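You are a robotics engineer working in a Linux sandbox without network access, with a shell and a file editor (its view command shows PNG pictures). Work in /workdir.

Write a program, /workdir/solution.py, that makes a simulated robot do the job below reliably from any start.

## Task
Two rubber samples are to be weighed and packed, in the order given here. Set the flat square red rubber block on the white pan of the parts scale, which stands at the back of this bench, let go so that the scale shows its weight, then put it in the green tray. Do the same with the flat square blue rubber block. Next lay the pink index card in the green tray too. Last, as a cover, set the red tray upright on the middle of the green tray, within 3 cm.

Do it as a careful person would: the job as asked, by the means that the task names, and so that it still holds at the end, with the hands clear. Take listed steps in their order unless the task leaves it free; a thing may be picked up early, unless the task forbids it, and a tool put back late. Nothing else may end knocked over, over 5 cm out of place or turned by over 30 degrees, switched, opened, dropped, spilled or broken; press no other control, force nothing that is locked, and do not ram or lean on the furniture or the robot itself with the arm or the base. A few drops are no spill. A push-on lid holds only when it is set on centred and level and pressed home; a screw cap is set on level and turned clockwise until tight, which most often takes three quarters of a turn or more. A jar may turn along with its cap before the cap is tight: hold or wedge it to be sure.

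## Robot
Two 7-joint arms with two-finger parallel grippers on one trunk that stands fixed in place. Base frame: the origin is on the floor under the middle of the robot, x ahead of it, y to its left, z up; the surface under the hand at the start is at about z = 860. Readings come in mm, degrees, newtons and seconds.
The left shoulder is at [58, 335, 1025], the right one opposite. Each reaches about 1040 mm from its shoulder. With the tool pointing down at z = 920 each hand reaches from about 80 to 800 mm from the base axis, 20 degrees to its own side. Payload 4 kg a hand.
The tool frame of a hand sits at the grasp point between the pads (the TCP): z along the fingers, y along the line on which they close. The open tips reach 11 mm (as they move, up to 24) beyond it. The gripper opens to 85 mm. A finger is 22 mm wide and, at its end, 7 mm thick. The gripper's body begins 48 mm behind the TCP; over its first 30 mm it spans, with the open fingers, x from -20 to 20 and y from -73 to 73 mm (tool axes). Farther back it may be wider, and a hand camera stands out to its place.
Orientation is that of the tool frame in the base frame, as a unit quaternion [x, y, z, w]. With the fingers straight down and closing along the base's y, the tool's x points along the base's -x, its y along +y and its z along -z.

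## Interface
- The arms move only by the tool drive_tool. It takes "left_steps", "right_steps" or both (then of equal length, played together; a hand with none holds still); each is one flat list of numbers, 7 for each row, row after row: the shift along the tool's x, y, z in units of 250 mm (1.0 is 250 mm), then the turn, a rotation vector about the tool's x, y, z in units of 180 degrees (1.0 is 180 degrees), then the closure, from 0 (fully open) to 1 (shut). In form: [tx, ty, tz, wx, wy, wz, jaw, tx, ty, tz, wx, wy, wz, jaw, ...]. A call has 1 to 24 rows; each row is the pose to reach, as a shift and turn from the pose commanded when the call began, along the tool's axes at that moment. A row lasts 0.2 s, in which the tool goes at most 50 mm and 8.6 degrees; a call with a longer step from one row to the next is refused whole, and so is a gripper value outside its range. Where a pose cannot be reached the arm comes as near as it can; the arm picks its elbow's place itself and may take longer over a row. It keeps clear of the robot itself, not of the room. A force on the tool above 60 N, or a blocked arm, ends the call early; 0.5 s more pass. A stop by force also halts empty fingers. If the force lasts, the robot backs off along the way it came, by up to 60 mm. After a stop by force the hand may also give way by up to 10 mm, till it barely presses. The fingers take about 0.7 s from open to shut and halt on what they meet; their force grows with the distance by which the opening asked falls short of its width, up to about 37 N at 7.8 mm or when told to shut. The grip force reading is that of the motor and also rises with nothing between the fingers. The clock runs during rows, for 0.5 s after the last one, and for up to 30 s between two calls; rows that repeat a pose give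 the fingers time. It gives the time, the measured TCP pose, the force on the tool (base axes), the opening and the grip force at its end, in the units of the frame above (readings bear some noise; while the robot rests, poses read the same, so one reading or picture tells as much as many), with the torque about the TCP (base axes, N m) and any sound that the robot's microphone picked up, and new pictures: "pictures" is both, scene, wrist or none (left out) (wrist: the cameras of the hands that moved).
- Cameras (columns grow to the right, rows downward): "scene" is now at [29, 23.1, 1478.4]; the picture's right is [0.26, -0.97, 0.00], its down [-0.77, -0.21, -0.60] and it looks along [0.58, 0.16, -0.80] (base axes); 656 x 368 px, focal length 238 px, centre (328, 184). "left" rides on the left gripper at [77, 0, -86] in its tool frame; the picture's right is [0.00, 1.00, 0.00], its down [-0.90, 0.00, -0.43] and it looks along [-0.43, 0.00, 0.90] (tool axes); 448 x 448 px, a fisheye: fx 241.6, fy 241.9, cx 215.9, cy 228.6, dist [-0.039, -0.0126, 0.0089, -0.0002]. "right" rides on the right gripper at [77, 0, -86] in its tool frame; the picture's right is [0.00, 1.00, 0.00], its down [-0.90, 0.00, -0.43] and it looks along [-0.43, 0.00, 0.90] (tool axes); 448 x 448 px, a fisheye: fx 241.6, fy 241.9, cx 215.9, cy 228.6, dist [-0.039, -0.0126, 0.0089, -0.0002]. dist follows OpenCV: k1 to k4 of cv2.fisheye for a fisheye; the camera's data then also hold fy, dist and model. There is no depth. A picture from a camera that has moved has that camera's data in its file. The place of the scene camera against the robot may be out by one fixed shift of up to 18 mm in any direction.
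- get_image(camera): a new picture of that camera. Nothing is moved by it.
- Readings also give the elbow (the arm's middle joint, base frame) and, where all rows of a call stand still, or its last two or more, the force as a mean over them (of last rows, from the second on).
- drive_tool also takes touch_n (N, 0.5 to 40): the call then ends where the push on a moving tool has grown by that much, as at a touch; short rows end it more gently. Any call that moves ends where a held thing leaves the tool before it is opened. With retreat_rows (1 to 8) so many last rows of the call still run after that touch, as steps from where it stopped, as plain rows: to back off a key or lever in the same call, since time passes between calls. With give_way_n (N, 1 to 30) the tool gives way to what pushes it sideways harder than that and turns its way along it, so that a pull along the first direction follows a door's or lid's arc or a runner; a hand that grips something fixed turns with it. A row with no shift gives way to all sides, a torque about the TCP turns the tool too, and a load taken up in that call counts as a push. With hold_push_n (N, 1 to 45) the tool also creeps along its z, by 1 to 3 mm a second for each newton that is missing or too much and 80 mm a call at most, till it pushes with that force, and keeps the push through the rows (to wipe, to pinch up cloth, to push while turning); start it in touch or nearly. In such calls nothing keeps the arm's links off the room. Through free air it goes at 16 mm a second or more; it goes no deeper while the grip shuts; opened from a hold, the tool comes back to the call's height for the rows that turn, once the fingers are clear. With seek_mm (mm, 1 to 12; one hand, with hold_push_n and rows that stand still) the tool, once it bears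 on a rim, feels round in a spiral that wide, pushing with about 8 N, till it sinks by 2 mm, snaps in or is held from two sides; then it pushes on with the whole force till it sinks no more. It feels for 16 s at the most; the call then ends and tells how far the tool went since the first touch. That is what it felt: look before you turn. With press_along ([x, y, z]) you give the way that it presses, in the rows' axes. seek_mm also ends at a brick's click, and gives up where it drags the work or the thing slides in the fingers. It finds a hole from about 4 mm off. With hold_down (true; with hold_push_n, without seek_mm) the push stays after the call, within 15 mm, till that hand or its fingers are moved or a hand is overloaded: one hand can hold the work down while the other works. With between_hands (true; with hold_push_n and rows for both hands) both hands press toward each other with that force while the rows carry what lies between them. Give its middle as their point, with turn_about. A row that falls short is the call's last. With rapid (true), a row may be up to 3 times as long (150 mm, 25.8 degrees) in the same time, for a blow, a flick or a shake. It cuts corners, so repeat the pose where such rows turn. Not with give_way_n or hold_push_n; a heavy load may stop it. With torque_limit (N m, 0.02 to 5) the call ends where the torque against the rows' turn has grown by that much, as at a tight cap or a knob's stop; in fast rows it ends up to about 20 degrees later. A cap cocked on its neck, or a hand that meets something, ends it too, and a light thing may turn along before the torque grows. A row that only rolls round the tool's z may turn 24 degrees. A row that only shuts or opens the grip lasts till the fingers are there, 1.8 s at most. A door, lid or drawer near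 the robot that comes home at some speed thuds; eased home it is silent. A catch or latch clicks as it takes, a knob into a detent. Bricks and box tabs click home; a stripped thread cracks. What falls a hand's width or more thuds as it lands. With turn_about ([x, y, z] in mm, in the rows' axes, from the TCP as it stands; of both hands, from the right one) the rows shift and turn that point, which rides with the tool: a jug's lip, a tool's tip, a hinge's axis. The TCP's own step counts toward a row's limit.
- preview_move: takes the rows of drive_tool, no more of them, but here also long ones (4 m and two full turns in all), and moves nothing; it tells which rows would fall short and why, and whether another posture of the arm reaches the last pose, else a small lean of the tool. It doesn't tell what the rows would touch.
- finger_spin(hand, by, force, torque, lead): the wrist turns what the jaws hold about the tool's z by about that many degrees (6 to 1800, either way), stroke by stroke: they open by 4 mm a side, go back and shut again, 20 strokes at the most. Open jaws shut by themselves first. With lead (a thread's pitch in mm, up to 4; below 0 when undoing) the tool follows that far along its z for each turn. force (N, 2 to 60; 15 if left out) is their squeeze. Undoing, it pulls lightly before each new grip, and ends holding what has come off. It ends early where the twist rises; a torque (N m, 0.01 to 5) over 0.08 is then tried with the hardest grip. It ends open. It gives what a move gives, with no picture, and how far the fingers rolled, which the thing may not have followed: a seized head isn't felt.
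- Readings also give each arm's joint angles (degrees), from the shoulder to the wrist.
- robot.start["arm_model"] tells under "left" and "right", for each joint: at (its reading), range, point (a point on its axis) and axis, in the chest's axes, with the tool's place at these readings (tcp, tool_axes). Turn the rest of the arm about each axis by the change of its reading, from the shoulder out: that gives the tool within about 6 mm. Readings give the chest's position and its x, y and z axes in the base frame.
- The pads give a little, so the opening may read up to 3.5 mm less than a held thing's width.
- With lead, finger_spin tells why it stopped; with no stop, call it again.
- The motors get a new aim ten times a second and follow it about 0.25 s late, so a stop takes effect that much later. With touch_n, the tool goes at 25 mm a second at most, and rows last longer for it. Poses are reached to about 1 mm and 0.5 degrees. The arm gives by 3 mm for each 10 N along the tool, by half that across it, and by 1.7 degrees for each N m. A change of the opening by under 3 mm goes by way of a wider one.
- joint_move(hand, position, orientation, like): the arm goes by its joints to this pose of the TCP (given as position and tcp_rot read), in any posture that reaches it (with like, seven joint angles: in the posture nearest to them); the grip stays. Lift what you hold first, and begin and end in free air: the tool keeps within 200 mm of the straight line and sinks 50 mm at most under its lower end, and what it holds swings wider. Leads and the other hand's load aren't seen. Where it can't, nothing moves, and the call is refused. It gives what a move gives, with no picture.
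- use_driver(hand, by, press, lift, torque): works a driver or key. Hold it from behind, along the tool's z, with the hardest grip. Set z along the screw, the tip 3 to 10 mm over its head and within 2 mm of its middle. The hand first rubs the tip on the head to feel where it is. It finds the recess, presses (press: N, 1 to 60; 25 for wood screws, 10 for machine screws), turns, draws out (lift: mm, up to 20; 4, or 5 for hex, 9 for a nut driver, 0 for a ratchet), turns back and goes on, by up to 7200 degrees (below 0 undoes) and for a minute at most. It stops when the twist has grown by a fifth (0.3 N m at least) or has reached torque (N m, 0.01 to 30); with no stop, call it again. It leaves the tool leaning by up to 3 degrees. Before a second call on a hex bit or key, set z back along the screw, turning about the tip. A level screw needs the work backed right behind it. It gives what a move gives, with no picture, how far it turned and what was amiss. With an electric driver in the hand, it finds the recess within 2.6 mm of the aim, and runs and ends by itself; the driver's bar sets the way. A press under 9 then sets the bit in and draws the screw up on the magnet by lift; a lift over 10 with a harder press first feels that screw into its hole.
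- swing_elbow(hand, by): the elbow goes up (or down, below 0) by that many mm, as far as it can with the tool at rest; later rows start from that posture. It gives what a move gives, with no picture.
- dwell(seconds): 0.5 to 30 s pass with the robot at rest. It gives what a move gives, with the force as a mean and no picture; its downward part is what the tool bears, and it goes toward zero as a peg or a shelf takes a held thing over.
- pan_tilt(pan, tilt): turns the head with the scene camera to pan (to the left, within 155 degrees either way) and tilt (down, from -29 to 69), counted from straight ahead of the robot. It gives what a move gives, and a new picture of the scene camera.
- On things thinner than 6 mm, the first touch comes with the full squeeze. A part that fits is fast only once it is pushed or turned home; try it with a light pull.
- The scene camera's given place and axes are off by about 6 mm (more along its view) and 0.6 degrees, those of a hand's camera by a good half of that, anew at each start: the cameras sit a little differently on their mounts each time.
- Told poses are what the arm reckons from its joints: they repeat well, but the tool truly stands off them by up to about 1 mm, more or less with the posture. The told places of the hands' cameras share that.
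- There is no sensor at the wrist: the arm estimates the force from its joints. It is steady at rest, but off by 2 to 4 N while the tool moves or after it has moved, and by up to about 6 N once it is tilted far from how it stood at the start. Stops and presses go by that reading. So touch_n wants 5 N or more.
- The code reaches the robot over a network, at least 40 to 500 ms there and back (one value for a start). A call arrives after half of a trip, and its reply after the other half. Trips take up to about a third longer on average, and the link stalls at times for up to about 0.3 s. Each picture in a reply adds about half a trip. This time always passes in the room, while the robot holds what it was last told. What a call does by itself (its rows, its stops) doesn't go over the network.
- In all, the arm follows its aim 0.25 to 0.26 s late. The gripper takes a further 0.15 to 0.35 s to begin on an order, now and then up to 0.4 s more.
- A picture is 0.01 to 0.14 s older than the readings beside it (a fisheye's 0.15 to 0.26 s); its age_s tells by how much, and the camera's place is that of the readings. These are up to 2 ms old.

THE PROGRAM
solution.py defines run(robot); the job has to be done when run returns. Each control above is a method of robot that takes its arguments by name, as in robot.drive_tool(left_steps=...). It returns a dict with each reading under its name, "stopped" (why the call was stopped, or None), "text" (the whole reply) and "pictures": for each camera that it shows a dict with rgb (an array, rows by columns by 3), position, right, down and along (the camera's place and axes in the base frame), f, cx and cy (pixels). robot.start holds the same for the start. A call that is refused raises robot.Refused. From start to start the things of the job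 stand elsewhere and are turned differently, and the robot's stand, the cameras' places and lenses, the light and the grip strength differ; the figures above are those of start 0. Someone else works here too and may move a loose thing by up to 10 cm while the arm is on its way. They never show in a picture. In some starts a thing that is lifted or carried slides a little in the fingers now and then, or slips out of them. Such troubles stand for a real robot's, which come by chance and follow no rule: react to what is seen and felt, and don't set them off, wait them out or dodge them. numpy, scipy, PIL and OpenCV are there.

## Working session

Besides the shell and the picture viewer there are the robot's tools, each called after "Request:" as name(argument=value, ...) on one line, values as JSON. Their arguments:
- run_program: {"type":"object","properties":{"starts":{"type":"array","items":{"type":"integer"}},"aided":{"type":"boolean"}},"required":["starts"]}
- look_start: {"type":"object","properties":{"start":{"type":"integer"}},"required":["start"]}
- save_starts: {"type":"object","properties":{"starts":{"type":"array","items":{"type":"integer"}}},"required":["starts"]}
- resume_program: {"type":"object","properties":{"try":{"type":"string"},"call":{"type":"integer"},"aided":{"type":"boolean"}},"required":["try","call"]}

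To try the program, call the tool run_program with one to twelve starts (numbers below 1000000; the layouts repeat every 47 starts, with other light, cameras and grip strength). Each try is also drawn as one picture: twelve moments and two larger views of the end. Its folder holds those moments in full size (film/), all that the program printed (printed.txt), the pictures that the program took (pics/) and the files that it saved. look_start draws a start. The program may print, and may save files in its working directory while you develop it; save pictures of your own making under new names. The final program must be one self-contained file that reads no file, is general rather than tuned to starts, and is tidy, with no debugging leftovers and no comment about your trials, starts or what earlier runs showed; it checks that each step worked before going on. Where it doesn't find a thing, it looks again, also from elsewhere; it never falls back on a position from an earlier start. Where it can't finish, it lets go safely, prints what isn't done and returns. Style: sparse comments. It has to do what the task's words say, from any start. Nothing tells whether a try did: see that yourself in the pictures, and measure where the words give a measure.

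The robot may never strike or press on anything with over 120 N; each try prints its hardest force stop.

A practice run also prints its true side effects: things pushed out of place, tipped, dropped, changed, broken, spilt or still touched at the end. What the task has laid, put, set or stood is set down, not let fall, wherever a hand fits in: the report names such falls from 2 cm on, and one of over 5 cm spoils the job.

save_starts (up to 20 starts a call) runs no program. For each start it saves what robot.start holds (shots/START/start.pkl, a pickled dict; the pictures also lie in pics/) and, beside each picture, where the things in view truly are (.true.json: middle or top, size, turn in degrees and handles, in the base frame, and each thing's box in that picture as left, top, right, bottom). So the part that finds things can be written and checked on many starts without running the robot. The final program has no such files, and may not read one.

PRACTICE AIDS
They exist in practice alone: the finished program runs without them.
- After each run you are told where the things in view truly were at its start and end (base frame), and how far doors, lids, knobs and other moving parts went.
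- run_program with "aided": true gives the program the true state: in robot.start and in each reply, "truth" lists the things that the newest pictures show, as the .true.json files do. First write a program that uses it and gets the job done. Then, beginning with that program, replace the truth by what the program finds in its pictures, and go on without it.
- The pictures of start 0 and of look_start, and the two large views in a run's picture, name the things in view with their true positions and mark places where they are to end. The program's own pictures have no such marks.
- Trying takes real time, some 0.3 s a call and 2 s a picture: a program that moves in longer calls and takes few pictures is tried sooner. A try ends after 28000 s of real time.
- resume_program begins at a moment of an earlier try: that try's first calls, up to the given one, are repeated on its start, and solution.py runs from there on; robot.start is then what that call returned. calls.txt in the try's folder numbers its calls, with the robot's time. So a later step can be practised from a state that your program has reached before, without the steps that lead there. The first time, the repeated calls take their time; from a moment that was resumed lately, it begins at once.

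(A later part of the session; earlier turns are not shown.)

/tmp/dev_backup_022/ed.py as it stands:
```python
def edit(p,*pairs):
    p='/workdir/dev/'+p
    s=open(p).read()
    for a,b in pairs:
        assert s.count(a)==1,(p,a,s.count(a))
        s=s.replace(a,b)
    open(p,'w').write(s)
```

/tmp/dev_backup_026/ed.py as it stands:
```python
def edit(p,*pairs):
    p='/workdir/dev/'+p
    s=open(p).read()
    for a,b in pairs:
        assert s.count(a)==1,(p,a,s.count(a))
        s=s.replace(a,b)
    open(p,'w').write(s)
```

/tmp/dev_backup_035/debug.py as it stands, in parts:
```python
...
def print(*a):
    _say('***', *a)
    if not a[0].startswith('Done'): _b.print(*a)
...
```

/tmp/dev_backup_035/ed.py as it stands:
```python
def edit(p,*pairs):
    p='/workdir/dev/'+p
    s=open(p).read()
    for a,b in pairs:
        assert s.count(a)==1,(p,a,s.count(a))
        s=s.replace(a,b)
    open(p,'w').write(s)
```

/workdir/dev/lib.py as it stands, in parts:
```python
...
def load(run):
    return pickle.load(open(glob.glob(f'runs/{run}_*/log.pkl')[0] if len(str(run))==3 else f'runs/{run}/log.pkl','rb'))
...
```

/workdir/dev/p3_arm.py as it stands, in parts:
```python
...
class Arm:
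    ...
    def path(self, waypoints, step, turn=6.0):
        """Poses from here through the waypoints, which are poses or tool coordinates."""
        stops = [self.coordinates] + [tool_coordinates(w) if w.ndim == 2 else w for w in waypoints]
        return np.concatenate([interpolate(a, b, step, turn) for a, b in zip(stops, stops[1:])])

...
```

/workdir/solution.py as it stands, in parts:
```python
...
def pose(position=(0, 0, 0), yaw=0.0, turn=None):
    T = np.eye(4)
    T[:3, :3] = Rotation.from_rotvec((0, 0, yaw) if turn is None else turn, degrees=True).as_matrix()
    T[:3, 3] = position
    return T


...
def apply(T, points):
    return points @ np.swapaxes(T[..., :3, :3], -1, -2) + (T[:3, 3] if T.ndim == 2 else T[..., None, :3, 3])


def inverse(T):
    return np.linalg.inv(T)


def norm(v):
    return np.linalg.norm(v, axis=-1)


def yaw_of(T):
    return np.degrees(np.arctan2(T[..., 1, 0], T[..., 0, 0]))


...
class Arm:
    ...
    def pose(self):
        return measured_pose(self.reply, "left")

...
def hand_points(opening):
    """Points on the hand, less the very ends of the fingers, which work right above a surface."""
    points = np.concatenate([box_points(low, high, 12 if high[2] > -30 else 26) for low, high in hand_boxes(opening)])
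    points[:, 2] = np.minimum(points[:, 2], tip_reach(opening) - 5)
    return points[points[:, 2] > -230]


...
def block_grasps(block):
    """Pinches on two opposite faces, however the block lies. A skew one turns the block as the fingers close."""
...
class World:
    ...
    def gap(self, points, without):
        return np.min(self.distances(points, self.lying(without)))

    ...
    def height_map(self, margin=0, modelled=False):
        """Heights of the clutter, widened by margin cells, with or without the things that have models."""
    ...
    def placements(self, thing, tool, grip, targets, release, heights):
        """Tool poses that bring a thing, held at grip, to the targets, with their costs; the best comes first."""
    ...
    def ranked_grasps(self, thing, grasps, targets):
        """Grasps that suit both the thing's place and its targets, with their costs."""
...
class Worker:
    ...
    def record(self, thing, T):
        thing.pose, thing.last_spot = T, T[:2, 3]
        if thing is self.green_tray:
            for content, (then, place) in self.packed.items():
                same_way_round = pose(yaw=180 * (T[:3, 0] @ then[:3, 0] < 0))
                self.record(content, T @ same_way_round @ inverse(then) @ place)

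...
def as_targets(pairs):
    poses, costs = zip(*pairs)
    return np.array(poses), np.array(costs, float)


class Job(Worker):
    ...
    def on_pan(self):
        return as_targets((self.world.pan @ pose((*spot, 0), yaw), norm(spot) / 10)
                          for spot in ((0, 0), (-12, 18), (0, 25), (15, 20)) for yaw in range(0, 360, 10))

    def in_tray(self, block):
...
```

```bash
cd /workdir && sed -n 1501,1803p solution.py
```

```text
        return not grasp or self.world.gap(apply(thing.pose @ grasp.before, hand_points(grasp.opening)), thing) < 3

    def nudge(self, thing):
        """Shifts a thing with the fingertips to where it lies better; tells whether there was a way to."""
        if thing.wall or thing.nudges >= 4 or tilt_of(thing.pose) > 50 or self.red_tray.contains(thing.foot):
            return False
        if self.green_tray.contains(thing.foot):  # to press on it here would drag the tray along
            opening, beyond, contact = 0, 0, {"touch_n": 8}
            strokes = tucks(thing, self.green_tray) if thing is self.card else []
        else:
            opening, beyond, contact = int(thing.size[1] - 34), 10, {"hold_push_n": 6}
            motion = self.world.roomier_place(thing)
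            strokes = [] if motion is None else drags(thing, motion, opening)
        for start, end in self.world.ranked_strokes(thing, strokes, opening)[:4]:
            hover, expected = within_reach(shifted(start, 70 * UP)), thing.pose
            if not self.arm.can_follow(hover, start, end):
                continue
            self.arm.set_opening(opening)
            self.travel(hover)
            if self.track(self.look(), thing, 0.25) and self.near(thing, expected, 8) and self.lower(start, beyond) < 6:
                thing.nudges += 1
                self.go(end, step=8, turn=3, **contact)
                thing.last_spot = thing.last_spot + (end - start)[:2, 3]
            self.rise(60)
            thing.pose = None
            return True
        return False

    def pick(self, thing, grasp):
        """Picks a thing up, unless a closer look shows that it lies elsewhere; tells whether it did."""
        self.arm.set_opening(grasp.opening)
        tool, expected = thing.pose @ grasp.before, thing.pose
        up = upward(tool[:3, 1])
        tips = apply(tool, tip_reach(grasp.width) * UP)
        clear = np.clip(((apply(thing.pose, thing.points) - tips) @ up).max(), 2, 35)
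        self.travel(shifted(tool, (clear + 75) * up))
        if not self.track(self.look(), thing):
            thing.pose = None
        elif self.near(thing, expected, 10):
            expected = thing.pose
            self.go(within_reach(shifted(thing.pose @ grasp.before, (clear + 10) * up)), step=15, turn=3)
            if self.track(self.look(), thing, 0.25) and self.near(thing, expected, 4):
                self.close_on(thing, grasp, up)
                return True
            self.rise(50, up)
        return False

    def close_on(self, thing, grasp, up):
        target = thing.pose @ grasp.before
        self.go(within_reach(shifted(target, ((self.arm.pose - target)[:3, 3] @ up) * up)), step=5, turn=2)
        obstructed = self.lower(target, 7 if grasp.flush else 0, up) > 4
        if not obstructed:
            self.arm.set_opening(grasp.width - 10 if thing is self.card else 0)
        leeway = 3 if np.allclose(grasp.before, grasp.after) else 18
        if obstructed or not -2.5 < self.arm.opening - grasp.width < leeway:
            self.arm.set_opening(grasp.opening)
            self.rise(50, up)
            self.world.failed_grasps.append(target)
            thing.pose = None
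            raise Setback(f"the fingers did not get hold of the {thing.name}")
        self.source = self.arm.pose
        self.held, self.grasp = thing, grasp
        self.grip = inverse(self.source) @ target @ inverse(grasp.after)
        thing.pose, thing.views = None, []
        if not grasp.flush:
            self.rise(30, up)
            self.look()

    # ---- setting down

    def choose_placement(self, targets):
        options = self.world.placements(self.held, self.arm.pose, self.grip, targets(),
                                        release_opening(self.grasp.width), self.world.height_map())
        for _ in range(2):
            for cost, tool in options[:5]:
                if cost < WORST_COST and self.arm.can_follow(within_reach(shifted(tool, 70 * UP)), tool):
                    return tool
            if not self.arm.wound_up or self.grasp.flush:
                break
            self.unwind()
        raise Setback(f"there is no way to set the {self.held.name} down there")

    def place(self, targets, base=None):
        """Sets the held thing down on one of the targets; base is the loose thing that they belong to."""
        thing, misses = self.held, 0
        for _ in range(5):
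            tool = self.choose_placement(targets)
            if self.grasp.flush:
                self.travel(shifted(tool, 8 * UP))
                self.go(shifted(tool, 2 * UP), step=3)
                return self.release()
            hover = shifted(tool, (45 if base and thing in self.blocks else 30) * UP)
            if thing.wall:
                inward = (tool @ self.grip)[:3, 3] - tool[:3, 3]
                aside = 45 * np.sign(inward @ tool[:3, 1]) * tool[:3, 1] - 30 * tool[:3, 0]
                hover = shifted(hover, aside * (1, 1, 0))
            expected = base and base.pose
            self.travel(hover)
            view = self.look()
            if base and not self.track(view, base, 0.2) and not self.resight(base, [view, self.head_view()], 0.55):
                base.pose = None
                raise Setback(f"the {base.name} is no longer where it was")
            if base and not self.near(base, expected, 8):
                continue
            previous, tool = tool, self.choose_placement(targets)
            if difference(previous, tool)[0] > 25 or difference(previous, tool)[1] > 20:
                continue
            self.go(within_reach(shifted(tool, (hover[2, 3] - previous[2, 3]) * UP)), step=12, turn=3)
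            if -22 < self.lower(tool, beyond=25) < (12 if thing is self.card else 8):
                return self.release()
            self.rise(45)
            misses += 1
            if misses == 2:
                break
        if base:
            base.pose = None
            while self.packed and thing in self.blocks:
                self.packed.popitem()[0].pose = None
        raise Setback(f"the {thing.name} could not be set down")

    def release(self):
        thing, self.held = self.held, None
        self.record(thing, self.arm.pose @ self.grip)
        thing.fell = False
        self.arm.set_opening(release_opening(self.grasp.width))
        self.go(within_reach(shifted(self.arm.pose, 35 * UP)), step=8, turn=2)
        self.rise(55)

    def put_back(self):
        """Sets the held thing down where it was taken, or failing that right here."""
        thing = self.held
        try:
            self.travel(shifted(self.source, 30 * UP))
        except Setback:
            if not self.held:
                raise
        self.lower(shifted(self.arm.pose, (BENCH - apply(self.arm.pose @ self.grip, thing.points)[:, 2].min()) * UP), 3)
        self.release()
        thing.pose = None

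    def inspect(self, thing, height):
        """Finds out how a thing lies that was just set down level at that height."""
        self.record(thing, pose((*thing.last_spot, height), yaw_of(thing.pose)))
        view = self.look()
        if not thing.wall and self.green_tray.contains(thing.foot) and not self.track(view, self.green_tray):
            self.green_tray.pose = None
        if not self.track(view, thing):
            thing.pose = None


# ---------------------------------------------------------------- the job

MOST_EFFORT = 45  # for one step; a move counts 1, a setback 3 more
Step = collections.namedtuple("Step", "name thing targets base confirm")


def as_targets(pairs):
    poses, costs = zip(*pairs)
    return np.array(poses), np.array(costs, float)


class Job(Worker):
    def __init__(self, robot):
        super().__init__(robot)
        self.weighed, self.covered = set(), False
        self.mishaps = Setback, robot.Refused, np.linalg.LinAlgError

    # ---- where things go; each target is a pose, with a cost, whose height is that of the support

    def on_pan(self):
        return as_targets((self.world.pan @ pose((*spot, 0), yaw), norm(spot) / 10)
                          for spot in ((0, 0), (-12, 18), (0, 25), (15, 20)) for yaw in range(0, 360, 10))

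    def in_tray(self, block):
        tray, targets = self.green_tray, []
        others = [other for other in self.packed if other is not block]
        for x, y, yaw in itertools.product((-40, -33, -27, 27, 33, 40), (-12, 0, 12), range(0, 360, 15)):
            T = tray.pose @ pose((x, y, WALL), yaw)
            rim = apply(T, block.points[block.points[:, 2] > 15])
            gap = min(other.distance(rim).min() for other in [tray] + others)
            side_room = abs(x) - 22 * (abs(math.cos(math.radians(yaw))) + abs(math.sin(math.radians(yaw))))
            targets.append((T, (max(0, 10 - gap) / 2) ** 2 + (max(0, 8 - side_room) / 4) ** 2 + abs(y) / 10
                            + abs(abs(x) - 33) / 12 + abs(wrap(yaw, 90)) / 40))
        return as_targets(targets)

    def on_blocks(self):
        return as_targets((self.green_tray.pose @ pose((x, y, STACK_HEIGHT), yaw), abs(x) + abs(y))
                          for x in (-2, 0, 2) for y in (-2, 0, 2) for yaw in (0, 180))

    def on_green_tray(self):
        return as_targets((self.green_tray.pose @ pose(self.green_tray.size * UP, yaw), 0) for yaw in (0, 180))

    def on_bare_bench(self, block):
        """Poses from which a block ends label up, or else a quarter turn nearer to that."""
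        pitches = {0: 0, 25: 2, 45: 6}
        if block.pose is None or block.pose[2, 2] < -0.3:
            pitches.update({90: 20, 180: 60})
        return as_targets((pose((*spot, BENCH), yaw) @ pose(turn=(pitch, 0, 0)) @ pose(yaw=side), cost + extra)
                          for spot, cost in self.world.clear_spots(block.last_spot) for pitch, extra in pitches.items()
                          for yaw in range(0, 360, 20) for side in range(0, 360, 90))

    def over_edge(self):
        """Poses of the card with one end beyond the edge of the bench, where the fingers can take it deeply."""
        card, targets = self.card, []
        heights, y = self.world.height_map(3, modelled=True), self.world.clutter.left_edge - 30
        for x, yaw in itertools.product(range(340, 720, 15), (-90, 90)):
            T = pose((x, y, BENCH), yaw)
            covered = heights[self.world.clutter.cells(apply(T, card.points * (1.3, 1.6, 1)))] > BENCH + 10
            targets.append((T, 60 * covered.mean() + 10 * covered.any() + abs(x - card.last_spot[0]) / 60))
        return as_targets(targets)

    # ---- checks; each notes its step as done if it is

    def confirm_weighed(self, block):
        if block.level and abs(block.pose[2, 3] - PAN_TOP) < 4 and block.lies_within(self.world.pan, PAN_HALF - 3):
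            self.robot.dwell(seconds=2)
            self.weighed.add(block)
        return block in self.weighed

    def confirm_packed(self, thing):
        tray = self.green_tray
        below_rim = apply(thing.pose, thing.points)[:, 2].max() < BENCH + tray.size[2]
        if thing.pose[2, 2] > 0.97 and below_rim and thing.lies_within(tray.pose, tray.high[:2]):
            self.packed[thing] = tray.pose, thing.pose
        return thing in self.packed

    def confirm_covered(self, cover):
        tray = self.green_tray
        on_rim = abs(cover.pose[2, 3] - BENCH - tray.size[2]) < 4
        self.covered = cover.level and on_rim and norm(cover.last_spot - tray.last_spot) < 14
        return self.covered

    # ---- steps

    def pending(self):
        """The steps still to do, in their order."""
        tray, steps = self.green_tray, []
        for block in self.blocks:
            if block not in self.weighed:
                steps.append(Step(f"weigh the {block.name}", block, self.on_pan, None, self.confirm_weighed))
            if block not in self.packed:
                steps.append(Step(f"put the {block.name} in the green tray", block,
                                  functools.partial(self.in_tray, block), tray, self.confirm_packed))
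        if self.card not in self.packed:
            steps.append(Step("lay the card in the green tray", self.card, self.on_blocks, tray, self.confirm_packed))
        if not self.covered:
            steps.append(Step("cover the green tray", self.red_tray, self.on_green_tray, tray, self.confirm_covered))
        return steps

    def advance(self, step):
        """Makes the next move toward a step, or finds it done. A thing that fell into place is set down anew."""
        thing = step.thing
        if self.world.pan is None:
            self.survey()
        if self.held:
            self.put_back()
        if self.arm.wound_up:
            self.unwind()
        for needed in step.base, thing:
            if needed and needed.pose is None:
                self.find(needed)
        if not thing.fell and step.confirm(thing):
            return
        aside = None if thing.wall else self.over_edge if thing is self.card else lambda: self.on_bare_bench(thing)
        grasp, detour = self.choose_grasp(thing, step.targets, aside)
        if self.cramped(thing, grasp) and (step.confirm(thing) or self.nudge(thing)):
            return
        if not grasp:
            thing.pose = None
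            raise Setback(f"no grasp on the {thing.name} is in reach")
        if not self.pick(thing, grasp):
            return
        targets, base = (aside, None) if detour else (step.targets, step.base)
        self.place(targets, base)
        if detour and thing in self.blocks:
            thing.pose = None
        else:
            self.inspect(thing, targets()[0][0, 2, 3])

    def back_off(self):
        with contextlib.suppress(*self.mishaps):
            if not self.held:
                self.rise(60)

    def run(self):
        effort = collections.Counter()
        while (steps := self.pending()) and effort[steps[0].name] < MOST_EFFORT:
            effort[steps[0].name] += 1
            try:
                self.advance(steps[0])
            except self.mishaps as setback:
                print(f"Setback: {setback}.")
                effort[steps[0].name] += 3
                self.back_off()
        with contextlib.suppress(*self.mishaps):
            if self.held:
                self.put_back()
        self.back_off()
        print("Not done: " + "; ".join(step.name for step in steps) if steps else "Done.")


def run(robot):
    Job(robot).run()
```

```bash
cd /workdir && ls runs/041_start2021 && wc -l runs/041_start2021/calls.txt && cut -c1-170 runs/041_start2021/calls.txt | sed -n 25,150p
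```

```text
calls.txt
film
film.png
pics
printed.txt
solution.py
216 runs/041_start2021/calls.txt
25 48.6 s drive_tool
26 50.4 s drive_tool
27 52.0 s drive_tool
28 52.7 s drive_tool
29 53.1 s preview_move
30 57.5 s drive_tool
31 61.2 s drive_tool
32 62.0 s drive_tool
33 62.4 s preview_move
34 63.6 s drive_tool
35 65.6 s drive_tool
36 68.1 s drive_tool
37 69.7 s drive_tool
38 71.6 s drive_tool
39 73.4 s drive_tool
40 74.2 s drive_tool
41 77.0 s dwell
42 77.7 s preview_move
43 79.2 s drive_tool
44 82.0 s drive_tool
45 82.8 s drive_tool
46 85.0 s drive_tool
47 85.8 s drive_tool
48 87.2 s drive_tool
49 88.8 s drive_tool
50 90.5 s drive_tool
51 92.3 s drive_tool
52 93.9 s drive_tool
53 94.7 s drive_tool
54 95.1 s preview_move
55 98.1 s drive_tool
56 100.9 s drive_tool
57 101.7 s drive_tool
58 102.2 s preview_move
59 103.3 s drive_tool
60 105.9 s drive_tool
61 108.1 s drive_tool
62 109.7 s drive_tool
63 111.6 s drive_tool
64 113.4 s drive_tool
65 114.2 s drive_tool
66 115.5 s preview_move
67 117.0 s drive_tool
68 121.8 s drive_tool
69 122.5 s drive_tool
70 124.8 s drive_tool
71 125.6 s drive_tool
72 127.0 s drive_tool
73 128.6 s drive_tool
74 130.3 s drive_tool
75 132.6 s drive_tool
76 134.2 s drive_tool
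77 135.0 s drive_tool
78 135.4 s preview_move
79 139.4 s drive_tool
80 143.1 s drive_tool
81 143.9 s drive_tool
82 144.3 s preview_move
83 146.1 s drive_tool
84 148.0 s drive_tool
85 150.4 s drive_tool
86 152.0 s drive_tool
87 153.9 s drive_tool
88 155.7 s drive_tool
89 156.5 s drive_tool
90 159.3 s dwell
91 159.8 s preview_move
92 161.4 s preview_move
93 163.2 s drive_tool
94 164.9 s drive_tool
95 165.7 s drive_tool
96 169.5 s drive_tool
97 171.6 s drive_tool
98 173.2 s drive_tool
99 175.0 s drive_tool
100 177.2 s drive_tool
101 178.9 s drive_tool
102 179.6 s drive_tool
103 183.4 s drive_tool
104 184.1 s drive_tool
105 187.7 s drive_tool
106 188.4 s drive_tool
107 192.2 s drive_tool
108 192.9 s drive_tool
109 196.4 s preview_move
110 198.0 s drive_tool
111 201.7 s drive_tool
112 202.5 s drive_tool
113 204.8 s drive_tool
114 205.5 s drive_tool
115 207.0 s drive_tool
116 208.5 s drive_tool
117 210.3 s drive_tool
118 212.1 s drive_tool
119 213.7 s drive_tool
120 214.4 s drive_tool
121 214.8 s preview_move
122 217.9 s drive_tool
123 220.5 s drive_tool
124 221.2 s drive_tool
125 221.7 s preview_move
126 222.8 s drive_tool
127 225.4 s drive_tool
128 227.5 s drive_tool
129 228.9 s drive_tool
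130 230.9 s drive_tool
131 232.6 s drive_tool
132 233.4 s drive_tool
133 234.0 s preview_move
134 235.8 s drive_tool
135 238.9 s drive_tool
136 239.6 s drive_tool
137 241.8 s drive_tool
138 242.6 s drive_tool
139 244.0 s drive_tool
140 245.2 s drive_tool
141 247.9 s drive_tool
142 249.7 s drive_tool
143 249.9 s preview_move
144 252.8 s drive_tool
145 255.4 s drive_tool
146 256.8 s drive_tool
147 258.3 s drive_tool
148 260.3 s drive_tool
149 262.1 s drive_tool
150 262.9 s drive_tool
```

View /workdir/runs/041_start2021/film.png

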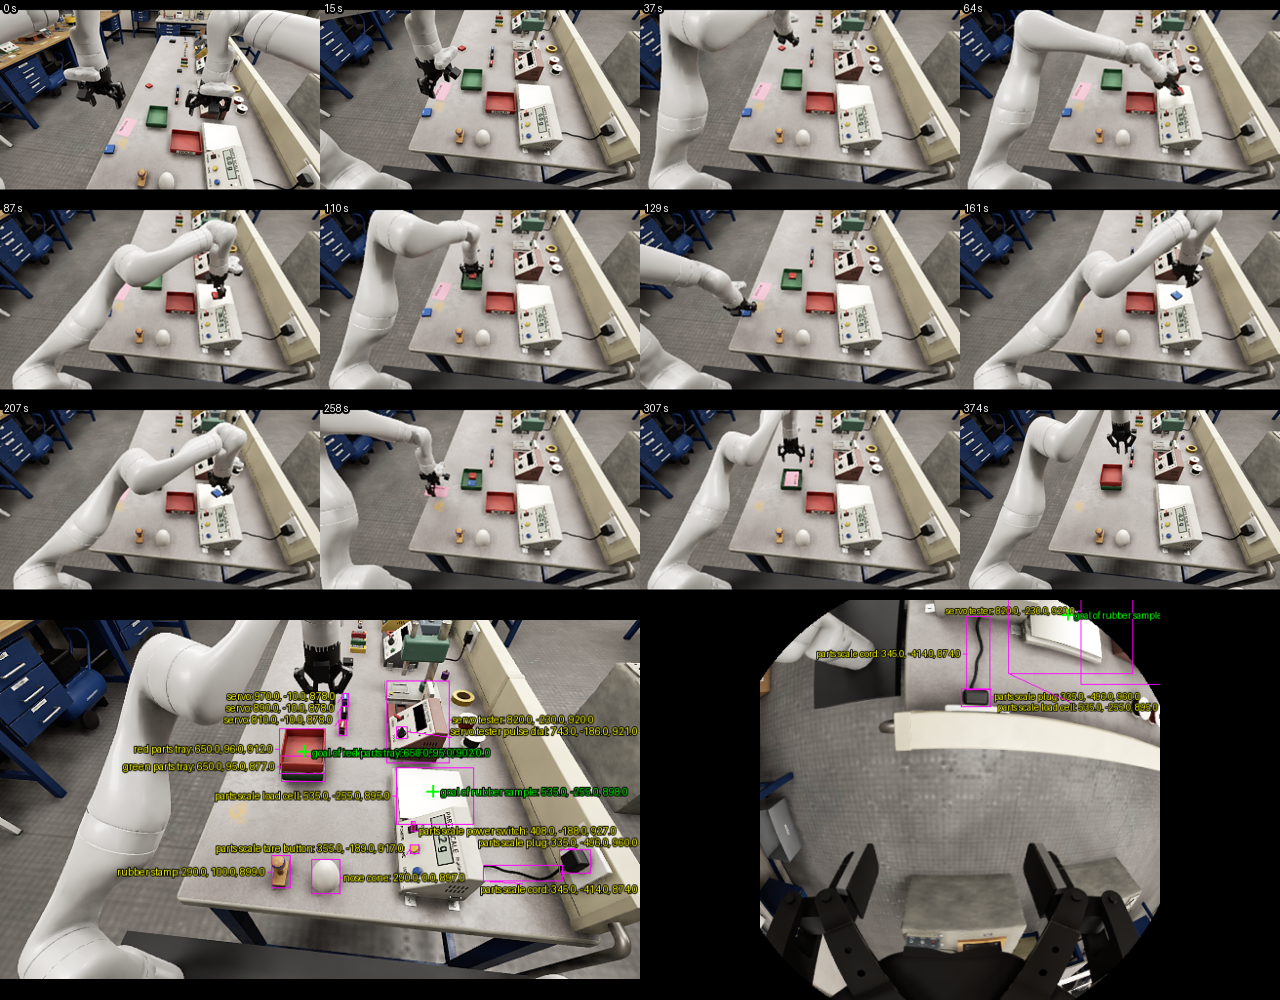

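```bash
cd /workdir && python3 - <<'E'
import glob,json,os,numpy as np
from PIL import Image,ImageDraw
d='runs/041_start2021'
fs=[f for f in sorted(glob.glob(d+'/pics/*_left.png')) if 96<=int(os.path.basename(f)[:3])<=142]
print([os.path.basename(f) for f in fs])
W=300
S=Image.new('RGB',(W*5,W*((len(fs)+4)//5)))
for i,f in enumerate(fs):
    im=Image.open(f).convert('RGB').resize((W,W)); p=json.load(open(f[:-3]+'json'))
    ImageDraw.Draw(im).text((3,3),os.path.basename(f)[:3]+' '+str(np.round(p['position']).astype(int)),fill=(255,255,0))
    S.paste(im,(W*(i%5),W*(i//5)))
S.save('dev/m2.png')
E
ls runs/041_start2021/film
```

```text
['097_left.png', '103_left.png', '112_left.png', '119_left.png', '127_left.png', '130_left.png', '132_left.png', '134_left.png', '139_left.png', '141_left.png']
00_0s.png
01_15s.png
02_37s.png
03_64s.png
04_87s.png
05_110s.png
06_129s.png
07_161s.png
08_207s.png
09_258s.png
10_307s.png
11_374s.png
```

View /workdir/dev/m2.png

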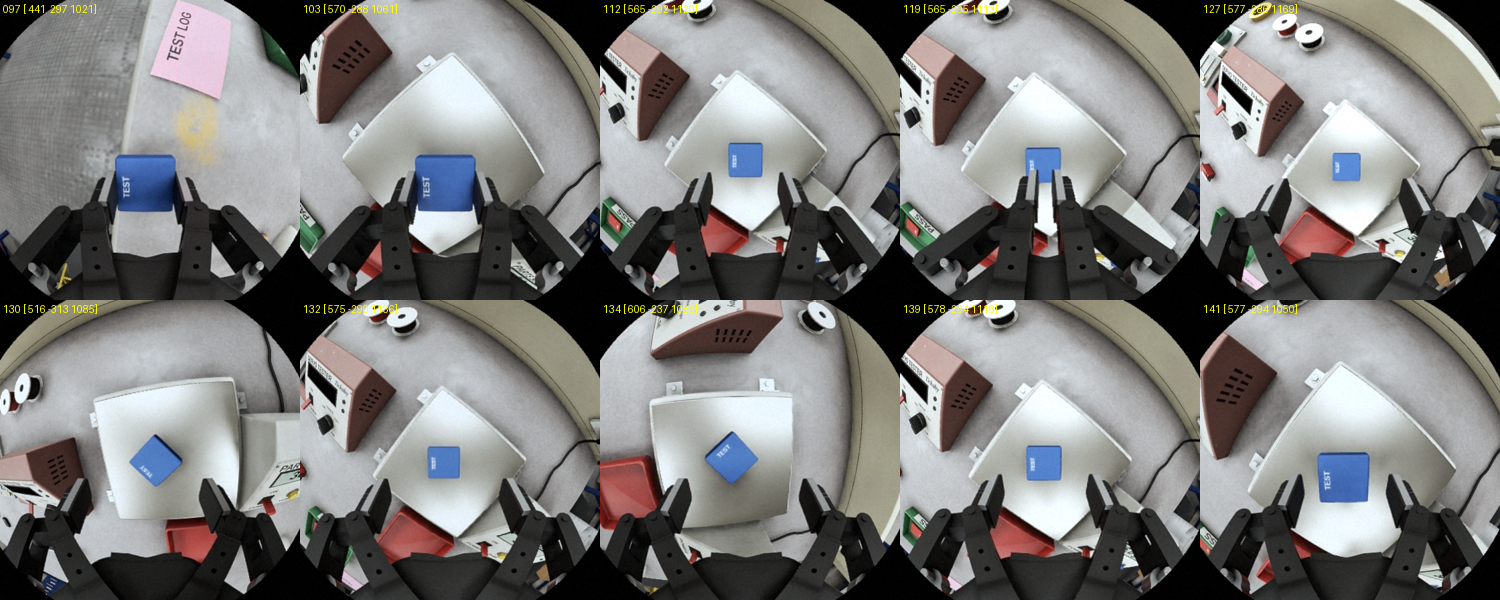

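View /workdir/runs/041_start2021/film/07_161s.png

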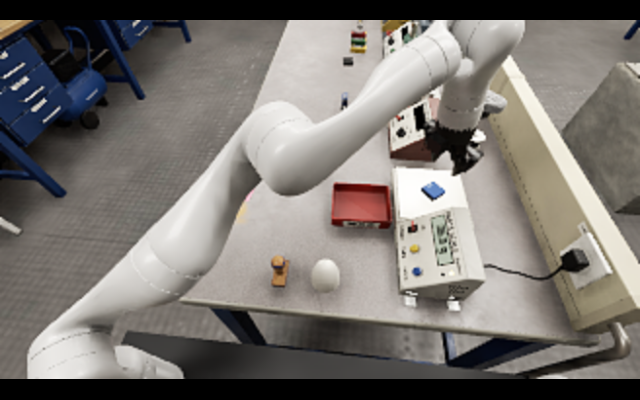

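```bash
cd /workdir && sed -n 916,950p solution.py && cat dev/lib.py | head -40 && grep -n "def ranked_grasps" -A 24 dev/p*.py | head -40 && grep -n "cramped" dev/p*.py
```

```text
            T = pinch(np.array([along, 0, -depth]), closing, tilt, width)
            yield Grasp(T, T, width, FULL_OPENING, (along / 40) ** 2 + (tilt / 15) ** 2 + ((13 - depth) / 2) ** 2)
        for tilt, along in itertools.product((-12, -6, 0, 6, 12), (-40, -25, -12, 0, 12, 25, 40)):
            T = pinch(np.array([along, 0, 0]), closing, tilt, width)
            yield Grasp(T, T, width, FULL_OPENING, (along / 12) ** 2 + 2.5 * abs(tilt), True)


def block_grasps(block):
    """Pinches on two opposite faces, however the block lies. A skew one turns the block as the fingers close."""
    to_block, middle = inverse(block.pose), apply(block.pose, block.middle)
    room = middle[2] - apply(block.pose, block.points)[:, 2].min() - 2.5
    for axis, sign in itertools.product(range(3), (1, -1)):
        closing, width = sign * block.pose[:3, axis], block.size[axis]
        if abs(closing[2]) > 0.65:
            continue
        deepest = min(10, room - abs(closing[2]) * (width / 2 + 12))
        if block.level:
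            skews = (-24, -18, -12, -6, 6, 12, 18, 24)
            styles = [(deepest, 0, 22, 0), (deepest, 0, 10, 2)] + [(deepest, s, 26, 1.5 * abs(s)) for s in skews]
        else:
            styles = [(deepest - less, 0, spare, less / 2 + 2 * (spare < 20) + 8 * (axis == 2))
                      for less in (0, 8, 15, 21) for spare in (22, 10) if less < room + deepest - 5]
        for (depth, skew, spare, cost), tilt in itertools.product(styles, BLOCK_TILTS):
            before, after = (to_block @ pinch(middle - depth * upward(closing), line, tilt, width)
                             for line in (apply(pose(yaw=skew), closing), closing))
            yield Grasp(before, after, width, int(width + spare), cost)


def drags(thing, motion, opening):
    """Strokes with both fingertips on the upper face, and their costs; a leaning thing is pressed at its foot."""
    top = thing.pose if thing.pose[2, 2] > 0 else thing.flipped(thing.pose)
    for yaw, tilt, u, v in itertools.product(range(0, 360, 30), (-32, -16, 0, 16, 32), (-1, 0, 1), (-1, 0, 1)):
        turned = pose(yaw=yaw)
        margin = np.abs(apply(turned, fingertips(opening))[:, :2]).max(0) + 3
        tips = apply(top, np.array([*(thing.high[:2] - margin) * (u, v), thing.size[2]]))
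import pickle, sys, time, glob, json
sys.path.insert(0,'dev')
from tab import truth
from PIL import Image
for f in sorted(glob.glob('dev/p[0-9]_*.py')): exec(open(f).read())
np.set_printoptions(precision=2,suppress=True,linewidth=200)
def mk():
    return [Thing('redb','red',(44,44,16),1),Thing('blueb','blue',(44,44,16),1),Thing('index card','pink',(127,76,2)),Thing('green parts tray','green',(150,120,35),6,4),Thing('red parts tray','red',(150,120,35),6,4)]
def true_poses(T):
    out={}
    for t in T:
        n=t['name']
        if n=='rubber sample':
            if t['centre'][0]>1100: continue
            n='redb' if t['centre'][0]>540 else 'blueb'
        if 'yaw' in t and 'centre' in t: out[n]=pose([*t['centre'][:2],t['foot_top_z'][0]],t['yaw'])
        if n=='parts scale pan': out[n]=pose(t['top'],t['yaw'])
    return out
def draw(view,items,sc=1):
    im=cv2.resize(view.raw.astype(np.uint8),None,fx=sc,fy=sc,interpolation=cv2.INTER_CUBIC)
    b=cv2.resize(view.blocked.astype(np.uint8),None,fx=sc,fy=sc)
    cs,_=cv2.findContours(b,cv2.RETR_LIST,cv2.CHAIN_APPROX_NONE); cv2.drawContours(im,cs,-1,(255,160,0),1)
    for th,T in items:
        for u in outline(view,th,T)[1]: cv2.circle(im,tuple(((u+.5)*sc-.5).round().astype(int)),1,(0,255,255),-1)
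    return im
def sheet(ims,cols,f='dev/m.png'):
    h=max(i.shape[0] for i in ims); w=max(i.shape[1] for i in ims)
    M=np.zeros((h*((len(ims)+cols-1)//cols),w*cols,3),np.uint8)
    for k,i in enumerate(ims):
        if i.ndim==2: i=np.dstack([i]*3)
        M[k//cols*h:k//cols*h+i.shape[0],k%cols*w:k%cols*w+i.shape[1]]=i
    Image.fromarray(M).save(f)
def load(run):
    return pickle.load(open(glob.glob(f'runs/{run}_*/log.pkl')[0] if len(str(run))==3 else f'runs/{run}/log.pkl','rb'))
class _Fake:
    Refused=KeyError
    start=pickle.load(open('shots/0/start.pkl','rb'))
def view_of(e,job=None):
    v=View(e['picture'],e['correction'],e['tool'],e['opening'])
    return v
dev/p4_plan.py:225:    def ranked_grasps(self, thing, grasps, targets):
dev/p4_plan.py-226-        """Grasps that suit both the thing's place and its targets, with their costs."""
dev/p4_plan.py-227-        tools = thing.pose @ np.array([grasp.before for grasp in grasps])
dev/p4_plan.py-228-        tips = apply(tools, np.array([fingertips(grasp.width) for grasp in grasps]))
dev/p4_plan.py-229-        costs = posture_cost(tools) + [grasp.cost for grasp in grasps]
dev/p4_plan.py-230-        costs[(tips[..., 2] < self.floor(tips, thing) - 1).any(-1)] = np.inf
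dev/p4_plan.py-231-        heights = self.height_map()
dev/p4_plan.py-232-        chosen = [i for i in np.argsort(costs)[:400] if np.isfinite(costs[i])]
dev/p4_plan.py-233-        for i in chosen:
dev/p4_plan.py-234-            costs[i] += self.crowding(apply(tools[i], hand_points(grasps[i].opening)), heights) \
dev/p4_plan.py-235-                + 1000 * (self.gap(apply(tools[i], swept_points(grasps[i])), thing) < 0.5) \
dev/p4_plan.py-236-                + sum(15 for T in self.failed_grasps if max(difference(T, tools[i])) < 15)
dev/p4_plan.py-237-        ranked = []
dev/p4_plan.py-238-        for i in sorted(chosen, key=costs.__getitem__)[:200]:
dev/p4_plan.py-239-            if len(ranked) > 4 and costs[i] > min(cost for cost, _ in ranked):
dev/p4_plan.py-240-                break
dev/p4_plan.py-241-            grasp, release = grasps[i], release_opening(grasps[i].width)
dev/p4_plan.py-242-            options = self.placements(thing, tools[i], inverse(grasp.after), targets, release, heights)
dev/p4_plan.py-243-            if options:
dev/p4_plan.py-244-                ranked.append((costs[i] + options[0][0], grasp))
dev/p4_plan.py-245-        return ranked
dev/p4_plan.py-246-
dev/p4_plan.py-247-    def roomier_place(self, thing):
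dev/p4_plan.py-248-        """The motion along its support that gives a thing clearly more room and meets nothing on the way, or None."""
dev/p4_plan.py-249-        points = apply(thing.pose, thing.points)
dev/p5_job.py:344:    def cramped(self, thing, grasp):
dev/p5_job.py:610:        if self.cramped(thing, grasp) and (step.confirm(thing) or self.nudge(thing)):
```

```bash
cd /workdir && cat > dev/t_cramp.py <<'E'
# offline: how often is the best grasp on a block lying on the pan "cramped"?
import sys,importlib.util,numpy as np,itertools
from multiprocessing import Pool
spec=importlib.util.spec_from_file_location('s',sys.argv[1] if len(sys.argv)>1 else 'solution.py'); S=importlib.util.module_from_spec(spec); spec.loader.exec_module(S)
class R: start={'left_position':[404.7,217.6,1142.9],'left_tcp_rot':[0,1,0,0],'left_opening':85,'left_joint angles':[-19.4,10.4,-46.1,80.5,7.5,92.2,154.2]}
def case(seed):
    rng=np.random.default_rng(seed)
    j=S.Job(R()); w=j.world
    w.clutter.seen[:]=5; w.clutter.bare[:]=5; w.clutter.edge_votes[100]=5
    px,py=[(535,-255),(485,-255),(535,-205),(535,-305)][seed%4]
    w.pan=S.pose((px,py,S.PAN_TOP))
    j.record(j.green_tray,S.pose((rng.uniform(580,740),rng.uniform(20,250),860),rng.uniform(0,360)))
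    b=j.blue_block
    # where the program itself would set it down
    j.record(b,S.pose((rng.uniform(250,450),rng.uniform(100,280),860),rng.uniform(0,360)))
    grasps=[g for g in S.block_grasps(b) if not g.flush]
    c,g=min(w.ranked_grasps(b,grasps,j.on_pan()),key=lambda x:x[0])
    grip=S.inverse(g.after)
    tool=w.placements(b,b.pose@g.before,grip,j.on_pan(),53,w.height_map())[0][1]
    T=tool@grip
    j.record(b,S.pose((*(T[:2,3]+rng.normal(size=2)*2),S.PAN_TOP),S.yaw_of(T)))
    plans=sorted(w.ranked_grasps(b,grasps,j.in_tray(b)),key=lambda x:x[0])
    gaps=[(round(c,1),g.opening,round(float(w.gap(S.apply(b.pose@g.before,S.hand_points(g.opening)),b)),1)) for c,g in plans[:5]]
    return seed,np.round(b.pose[:2,3]-(px,py)).tolist(),gaps
if __name__=='__main__':
    with Pool(4) as p: r=p.map(case,range(160))
    bad=[x for x in r if x[2][0][2]<3]
    print(len(bad),'cramped of',len(r), 'mean best cost',np.mean([x[2][0][0] for x in r]))
    for x in bad[:12]: print(x)
E
time python3 dev/t_cramp.py
```

```text
multiprocessing.pool.RemoteTraceback: 
"""
Traceback (most recent call last):
  File "/workdir/dev/t_cramp.py", line 8, in case
    j=S.Job(R()); w=j.world
  File "/workdir/solution.py", line 1666, in __init__
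    self.mishaps = Setback, robot.Refused, np.linalg.LinAlgError
                            ^^^^^^^^^^^^^
AttributeError: 'R' object has no attribute 'Refused'
"""

The above exception was the direct cause of the following exception:

Traceback (most recent call last):
  File "/workdir/dev/t_cramp.py", line 26, in <module>
    with Pool(4) as p: r=p.map(case,range(160))
                         ~~~~~^^^^^^^^^^^^^^^^^
AttributeError: 'R' object has no attribute 'Refused'

real	0m0.503s
user	0m0.598s
sys	0m0.139s
```

```bash
cd /workdir && sed -i "s/^class R: start=/class R: Refused=KeyError; start=/" dev/t_cramp.py && time python3 dev/t_cramp.py
```

```text
11 cramped of 160 mean best cost 1.924375
(3, [-4.0, -1.0], [(np.float64(6.1), 66, 1.0), (np.float64(6.5), 54, 2.9), (np.float64(11.3), 54, 1.0), (np.float64(13.6), 70, 2.4), (np.float64(17.5), 70, 1.3)])
(12, [-1.0, -3.0], [(np.float64(7.9), 54, 1.3), (np.float64(15.1), 70, 1.0), (np.float64(21.3), 70, 3.4), (np.float64(29.1), 70, 5.3), (np.float64(31.0), 70, 2.7)])
(16, [1.0, -1.0], [(np.float64(3.7), 66, 2.3), (np.float64(4.9), 54, 3.7), (np.float64(11.7), 70, 3.3), (np.float64(13.8), 70, 1.3), (np.float64(19.6), 70, 5.2)])
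(35, [-3.0, -0.0], [(np.float64(4.5), 66, 2.1), (np.float64(5.4), 54, 4.0), (np.float64(11.2), 54, 1.0), (np.float64(12.3), 70, 3.5), (np.float64(16.2), 70, 2.4)])
(37, [-5.0, -3.0], [(np.float64(2.4), 66, 2.9), (np.float64(3.9), 54, 4.1), (np.float64(10.1), 70, 4.7), (np.float64(13.5), 70, 1.0), (np.float64(18.6), 70, 7.9)])
(68, [0.0, 1.0], [(np.float64(5.3), 66, 1.3), (np.float64(6.3), 54, 2.6), (np.float64(13.1), 70, 2.3), (np.float64(20.3), 70, 4.7), (np.float64(28.8), 70, 6.0)])
(79, [-4.0, 1.0], [(np.float64(5.4), 66, 1.3), (np.float64(6.0), 54, 3.2), (np.float64(10.9), 54, 1.0), (np.float64(13.0), 70, 2.7), (np.float64(16.8), 70, 1.6)])
(80, [0.0, 0.0], [(np.float64(4.3), 66, 1.5), (np.float64(5.3), 54, 2.8), (np.float64(12.2), 70, 2.5), (np.float64(19.5), 70, 4.9), (np.float64(26.2), 70, 0.9)])
(92, [-1.0, -0.0], [(np.float64(7.1), 54, 1.1), (np.float64(20.2), 70, 0.8), (np.float64(20.5), 70, 3.1), (np.float64(28.2), 70, 5.3), (np.float64(29.6), 70, 3.0)])
(112, [-2.0, 0.0], [(np.float64(17.4), 54, 0.6), (np.float64(21.3), 70, 2.7), (np.float64(28.7), 70, 5.1), (np.float64(30.1), 70, 2.9), (np.float64(32.2), 70, 2.0)])
(156, [1.0, 3.0], [(np.float64(3.7), 66, 2.5), (np.float64(5.0), 54, 3.8), (np.float64(11.8), 70, 3.5), (np.float64(13.9), 70, 1.5), (np.float64(19.8), 70, 5.2)])
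real	0m56.366s
user	1m50.418s
sys	0m0.629s
```

```bash
cd /workdir && python3 - <<'E'
s=open('solution.py').read()
old='''        return as_targets((self.world.pan @ pose((*spot, 0), yaw), norm(spot) / 10)
                          for spot in ((0, 0), (-12, 18), (0, 25), (15, 20)) for yaw in range(0, 360, 10))
'''
assert old in s
for name,spots in (('a','((12, 0), (12, 18), (0, 25))'),('b','((10, 6), (16, 12), (8, 22))')):
    new='''        return as_targets((self.world.pan @ pose((*spot, 0), yaw), norm(spot) / 10)
                          for spot in %s for yaw in range(0, 360, 10))
'''%spots
    open('dev/try_%s.py'%name,'w').write(s.replace(old,new))
t=open('dev/t_cramp.py').read()
t=t.replace("    for x in bad[:12]: print(x)","    print('gap percentiles',np.percentile([x[2][0][2] for x in r],[0,2,5,10,25,50]))\n    import collections; print('offset',np.percentile([np.hypot(*x[1]) for x in r],[50,90,100]))\n    for x in bad[:4]: print(x)")
open('dev/t_cramp.py','w').write(t)
E
for f in solution.py dev/try_a.py dev/try_b.py; do echo $f; python3 dev/t_cramp.py $f | cut -c1-200; done
```

```text
solution.py
11 cramped of 160 mean best cost 1.924375
gap percentiles [0.6  1.3  2.29 3.98 5.6  7.2 ]
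offset [2.23606798 4.12310563 7.21110255]
(3, [-4.0, -1.0], [(np.float64(6.1), 66, 1.0), (np.float64(6.5), 54, 2.9), (np.float64(11.3), 54, 1.0), (np.float64(13.6), 70, 2.4), (np.float64(17.5), 70, 1.3)])
(12, [-1.0, -3.0], [(np.float64(7.9), 54, 1.3), (np.float64(15.1), 70, 1.0), (np.float64(21.3), 70, 3.4), (np.float64(29.1), 70, 5.3), (np.float64(31.0), 70, 2.7)])
(16, [1.0, -1.0], [(np.float64(3.7), 66, 2.3), (np.float64(4.9), 54, 3.7), (np.float64(11.7), 70, 3.3), (np.float64(13.8), 70, 1.3), (np.float64(19.6), 70, 5.2)])
(35, [-3.0, -0.0], [(np.float64(4.5), 66, 2.1), (np.float64(5.4), 54, 4.0), (np.float64(11.2), 54, 1.0), (np.float64(12.3), 70, 3.5), (np.float64(16.2), 70, 2.4)])
dev/try_a.py
1 cramped of 160 mean best cost 1.46625
gap percentiles [ 1.1    4.936  5.29   6.95  10.175 11.95 ]
offset [12.82455532 24.00208243 28.01785145]
(3, [-4.0, 25.0], [(np.float64(4.8), 66, 1.1), (np.float64(5.5), 54, 2.6), (np.float64(6.6), 54, 2.7), (np.float64(10.7), 66, 0.8), (np.float64(12.4), 70, 2.3)])
dev/try_b.py
11 cramped of 160 mean best cost 1.7756250000000002
gap percentiles [ 1.    1.4   2.37  7.49  9.85 11.8 ]
offset [12.04159458 14.4222051  16.55294536]
(19, [11.0, 5.0], [(np.float64(6.6), 66, 1.0), (np.float64(7.7), 54, 2.2), (np.float64(9.3), 66, 1.0), (np.float64(10.1), 54, 2.5), (np.float64(18.8), 54, 1.8)])
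(31, [12.0, 6.0], [(np.float64(6.8), 66, 1.5), (np.float64(7.7), 54, 3.0), (np.float64(9.4), 66, 1.5), (np.float64(10.2), 54, 3.1), (np.float64(16.2), 66, 2.4)])
(43, [10.0, 6.0], [(np.float64(7.5), 54, 1.8), (np.float64(10.2), 54, 1.7), (np.float64(15.4), 66, 2.3), (np.float64(16.9), 54, 3.2), (np.float64(29.6), 54, 1.5)])
(55, [13.0, 4.0], [(np.float64(5.0), 66, 2.8), (np.float64(6.6), 54, 4.0), (np.float64(7.7), 66, 2.8), (np.float64(9.1), 54, 4.3), (np.float64(17.3), 66, 1.4)])
```

```bash
cd /workdir && python3 - <<'E'
s=open('solution.py').read()
old='for spot in ((0, 0), (-12, 18), (0, 25), (15, 20))'
assert old in s
for name,spots in (('c','((14, 0), (14, 16))'),('d','((12, 0), (12, 18))')):
    open('dev/try_%s.py'%name,'w').write(s.replace(old,'for spot in '+spots))
E
for f in dev/try_c.py dev/try_d.py; do echo $f; python3 dev/t_cramp.py $f | cut -c1-160; done; grep -n "(-12, 18)" dev/p*.py
```

```text
dev/try_c.py
3 cramped of 160 mean best cost 1.6462499999999998
gap percentiles [ 1.     3.408  7.09  10.26  11.4   11.8  ]
offset [14.03566885 16.2788206  19.02629759]
(3, [10.0, -1.0], [(np.float64(8.5), 54, 1.0), (np.float64(10.8), 54, 1.3), (np.float64(12.8), 70, 3.2), (np.float64(15.3), 70, 3.4), (np.float64(29.0), 54, 1.5
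(135, [13.0, -0.0], [(np.float64(3.8), 66, 2.8), (np.float64(5.3), 54, 4.0), (np.float64(8.1), 66, 1.3), (np.float64(25.4), 66, 2.4), (np.float64(26.8), 54, 3.7
(139, [14.0, -5.0], [(np.float64(9.9), 66, 1.2), (np.float64(12.3), 54, 1.2), (np.float64(13.8), 66, 10.5), (np.float64(14.3), 66, 10.4), (np.float64(16.2), 54,
dev/try_d.py
5 cramped of 160 mean best cost 1.6931249999999998
gap percentiles [ 1.3    2.126  6.23   8.57  10.3   11.8  ]
offset [12.06232028 14.31782106 17.02938637]
(3, [8.0, -1.0], [(np.float64(13.2), 70, 2.7), (np.float64(15.3), 70, 3.4), (np.float64(20.2), 70, 7.4), (np.float64(23.0), 70, 5.8), (np.float64(33.6), 70, 2.1
(43, [12.0, 0.0], [(np.float64(4.9), 66, 1.9), (np.float64(6.2), 54, 3.1), (np.float64(7.7), 66, 1.8), (np.float64(9.2), 54, 2.8), (np.float64(26.8), 66, 1.6)])
(115, [12.0, -1.0], [(np.float64(4.9), 66, 1.9), (np.float64(6.2), 54, 3.1), (np.float64(10.1), 54, 1.9), (np.float64(26.9), 66, 1.5), (np.float64(27.5), 54, 3.
(131, [12.0, 1.0], [(np.float64(5.6), 66, 1.3), (np.float64(6.8), 54, 2.5), (np.float64(8.3), 66, 1.3), (np.float64(9.1), 54, 2.8), (np.float64(27.8), 54, 2.9)]
dev/p5_job.py:516:                          for spot in ((0, 0), (-12, 18), (0, 25), (15, 20)) for yaw in range(0, 360, 10))
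```

```bash
cd /workdir && python3 - <<'E'
exec(open('dev/ed.py').read())
edit('p5_job.py',('''    def on_pan(self):
''','''    def on_pan(self):
        """Poses near the middle of the pan that leave the open fingers room beside the scale's console."""
'''),('for spot in ((0, 0), (-12, 18), (0, 25), (15, 20)) for yaw','for spot in ((14, 0), (14, 16)) for yaw'))
E
./build.sh && diff dev/candidate_040.py solution.py; cp solution.py dev/candidate_044.py; md5sum solution.py; awk 'length>120' solution.py | wc -l; python3 -c "import ast;ast.parse(open('solution.py').read())"
```

```text
1670a1671
>         """Poses near the middle of the pan that leave the open fingers room beside the scale's console."""
1672c1673
<                           for spot in ((0, 0), (-12, 18), (0, 25), (15, 20)) for yaw in range(0, 360, 10))
---
>                           for spot in ((14, 0), (14, 16)) for yaw in range(0, 360, 10))
6539a589b26dcd2a3dcb02bcb8c976c6  solution.py
0
```

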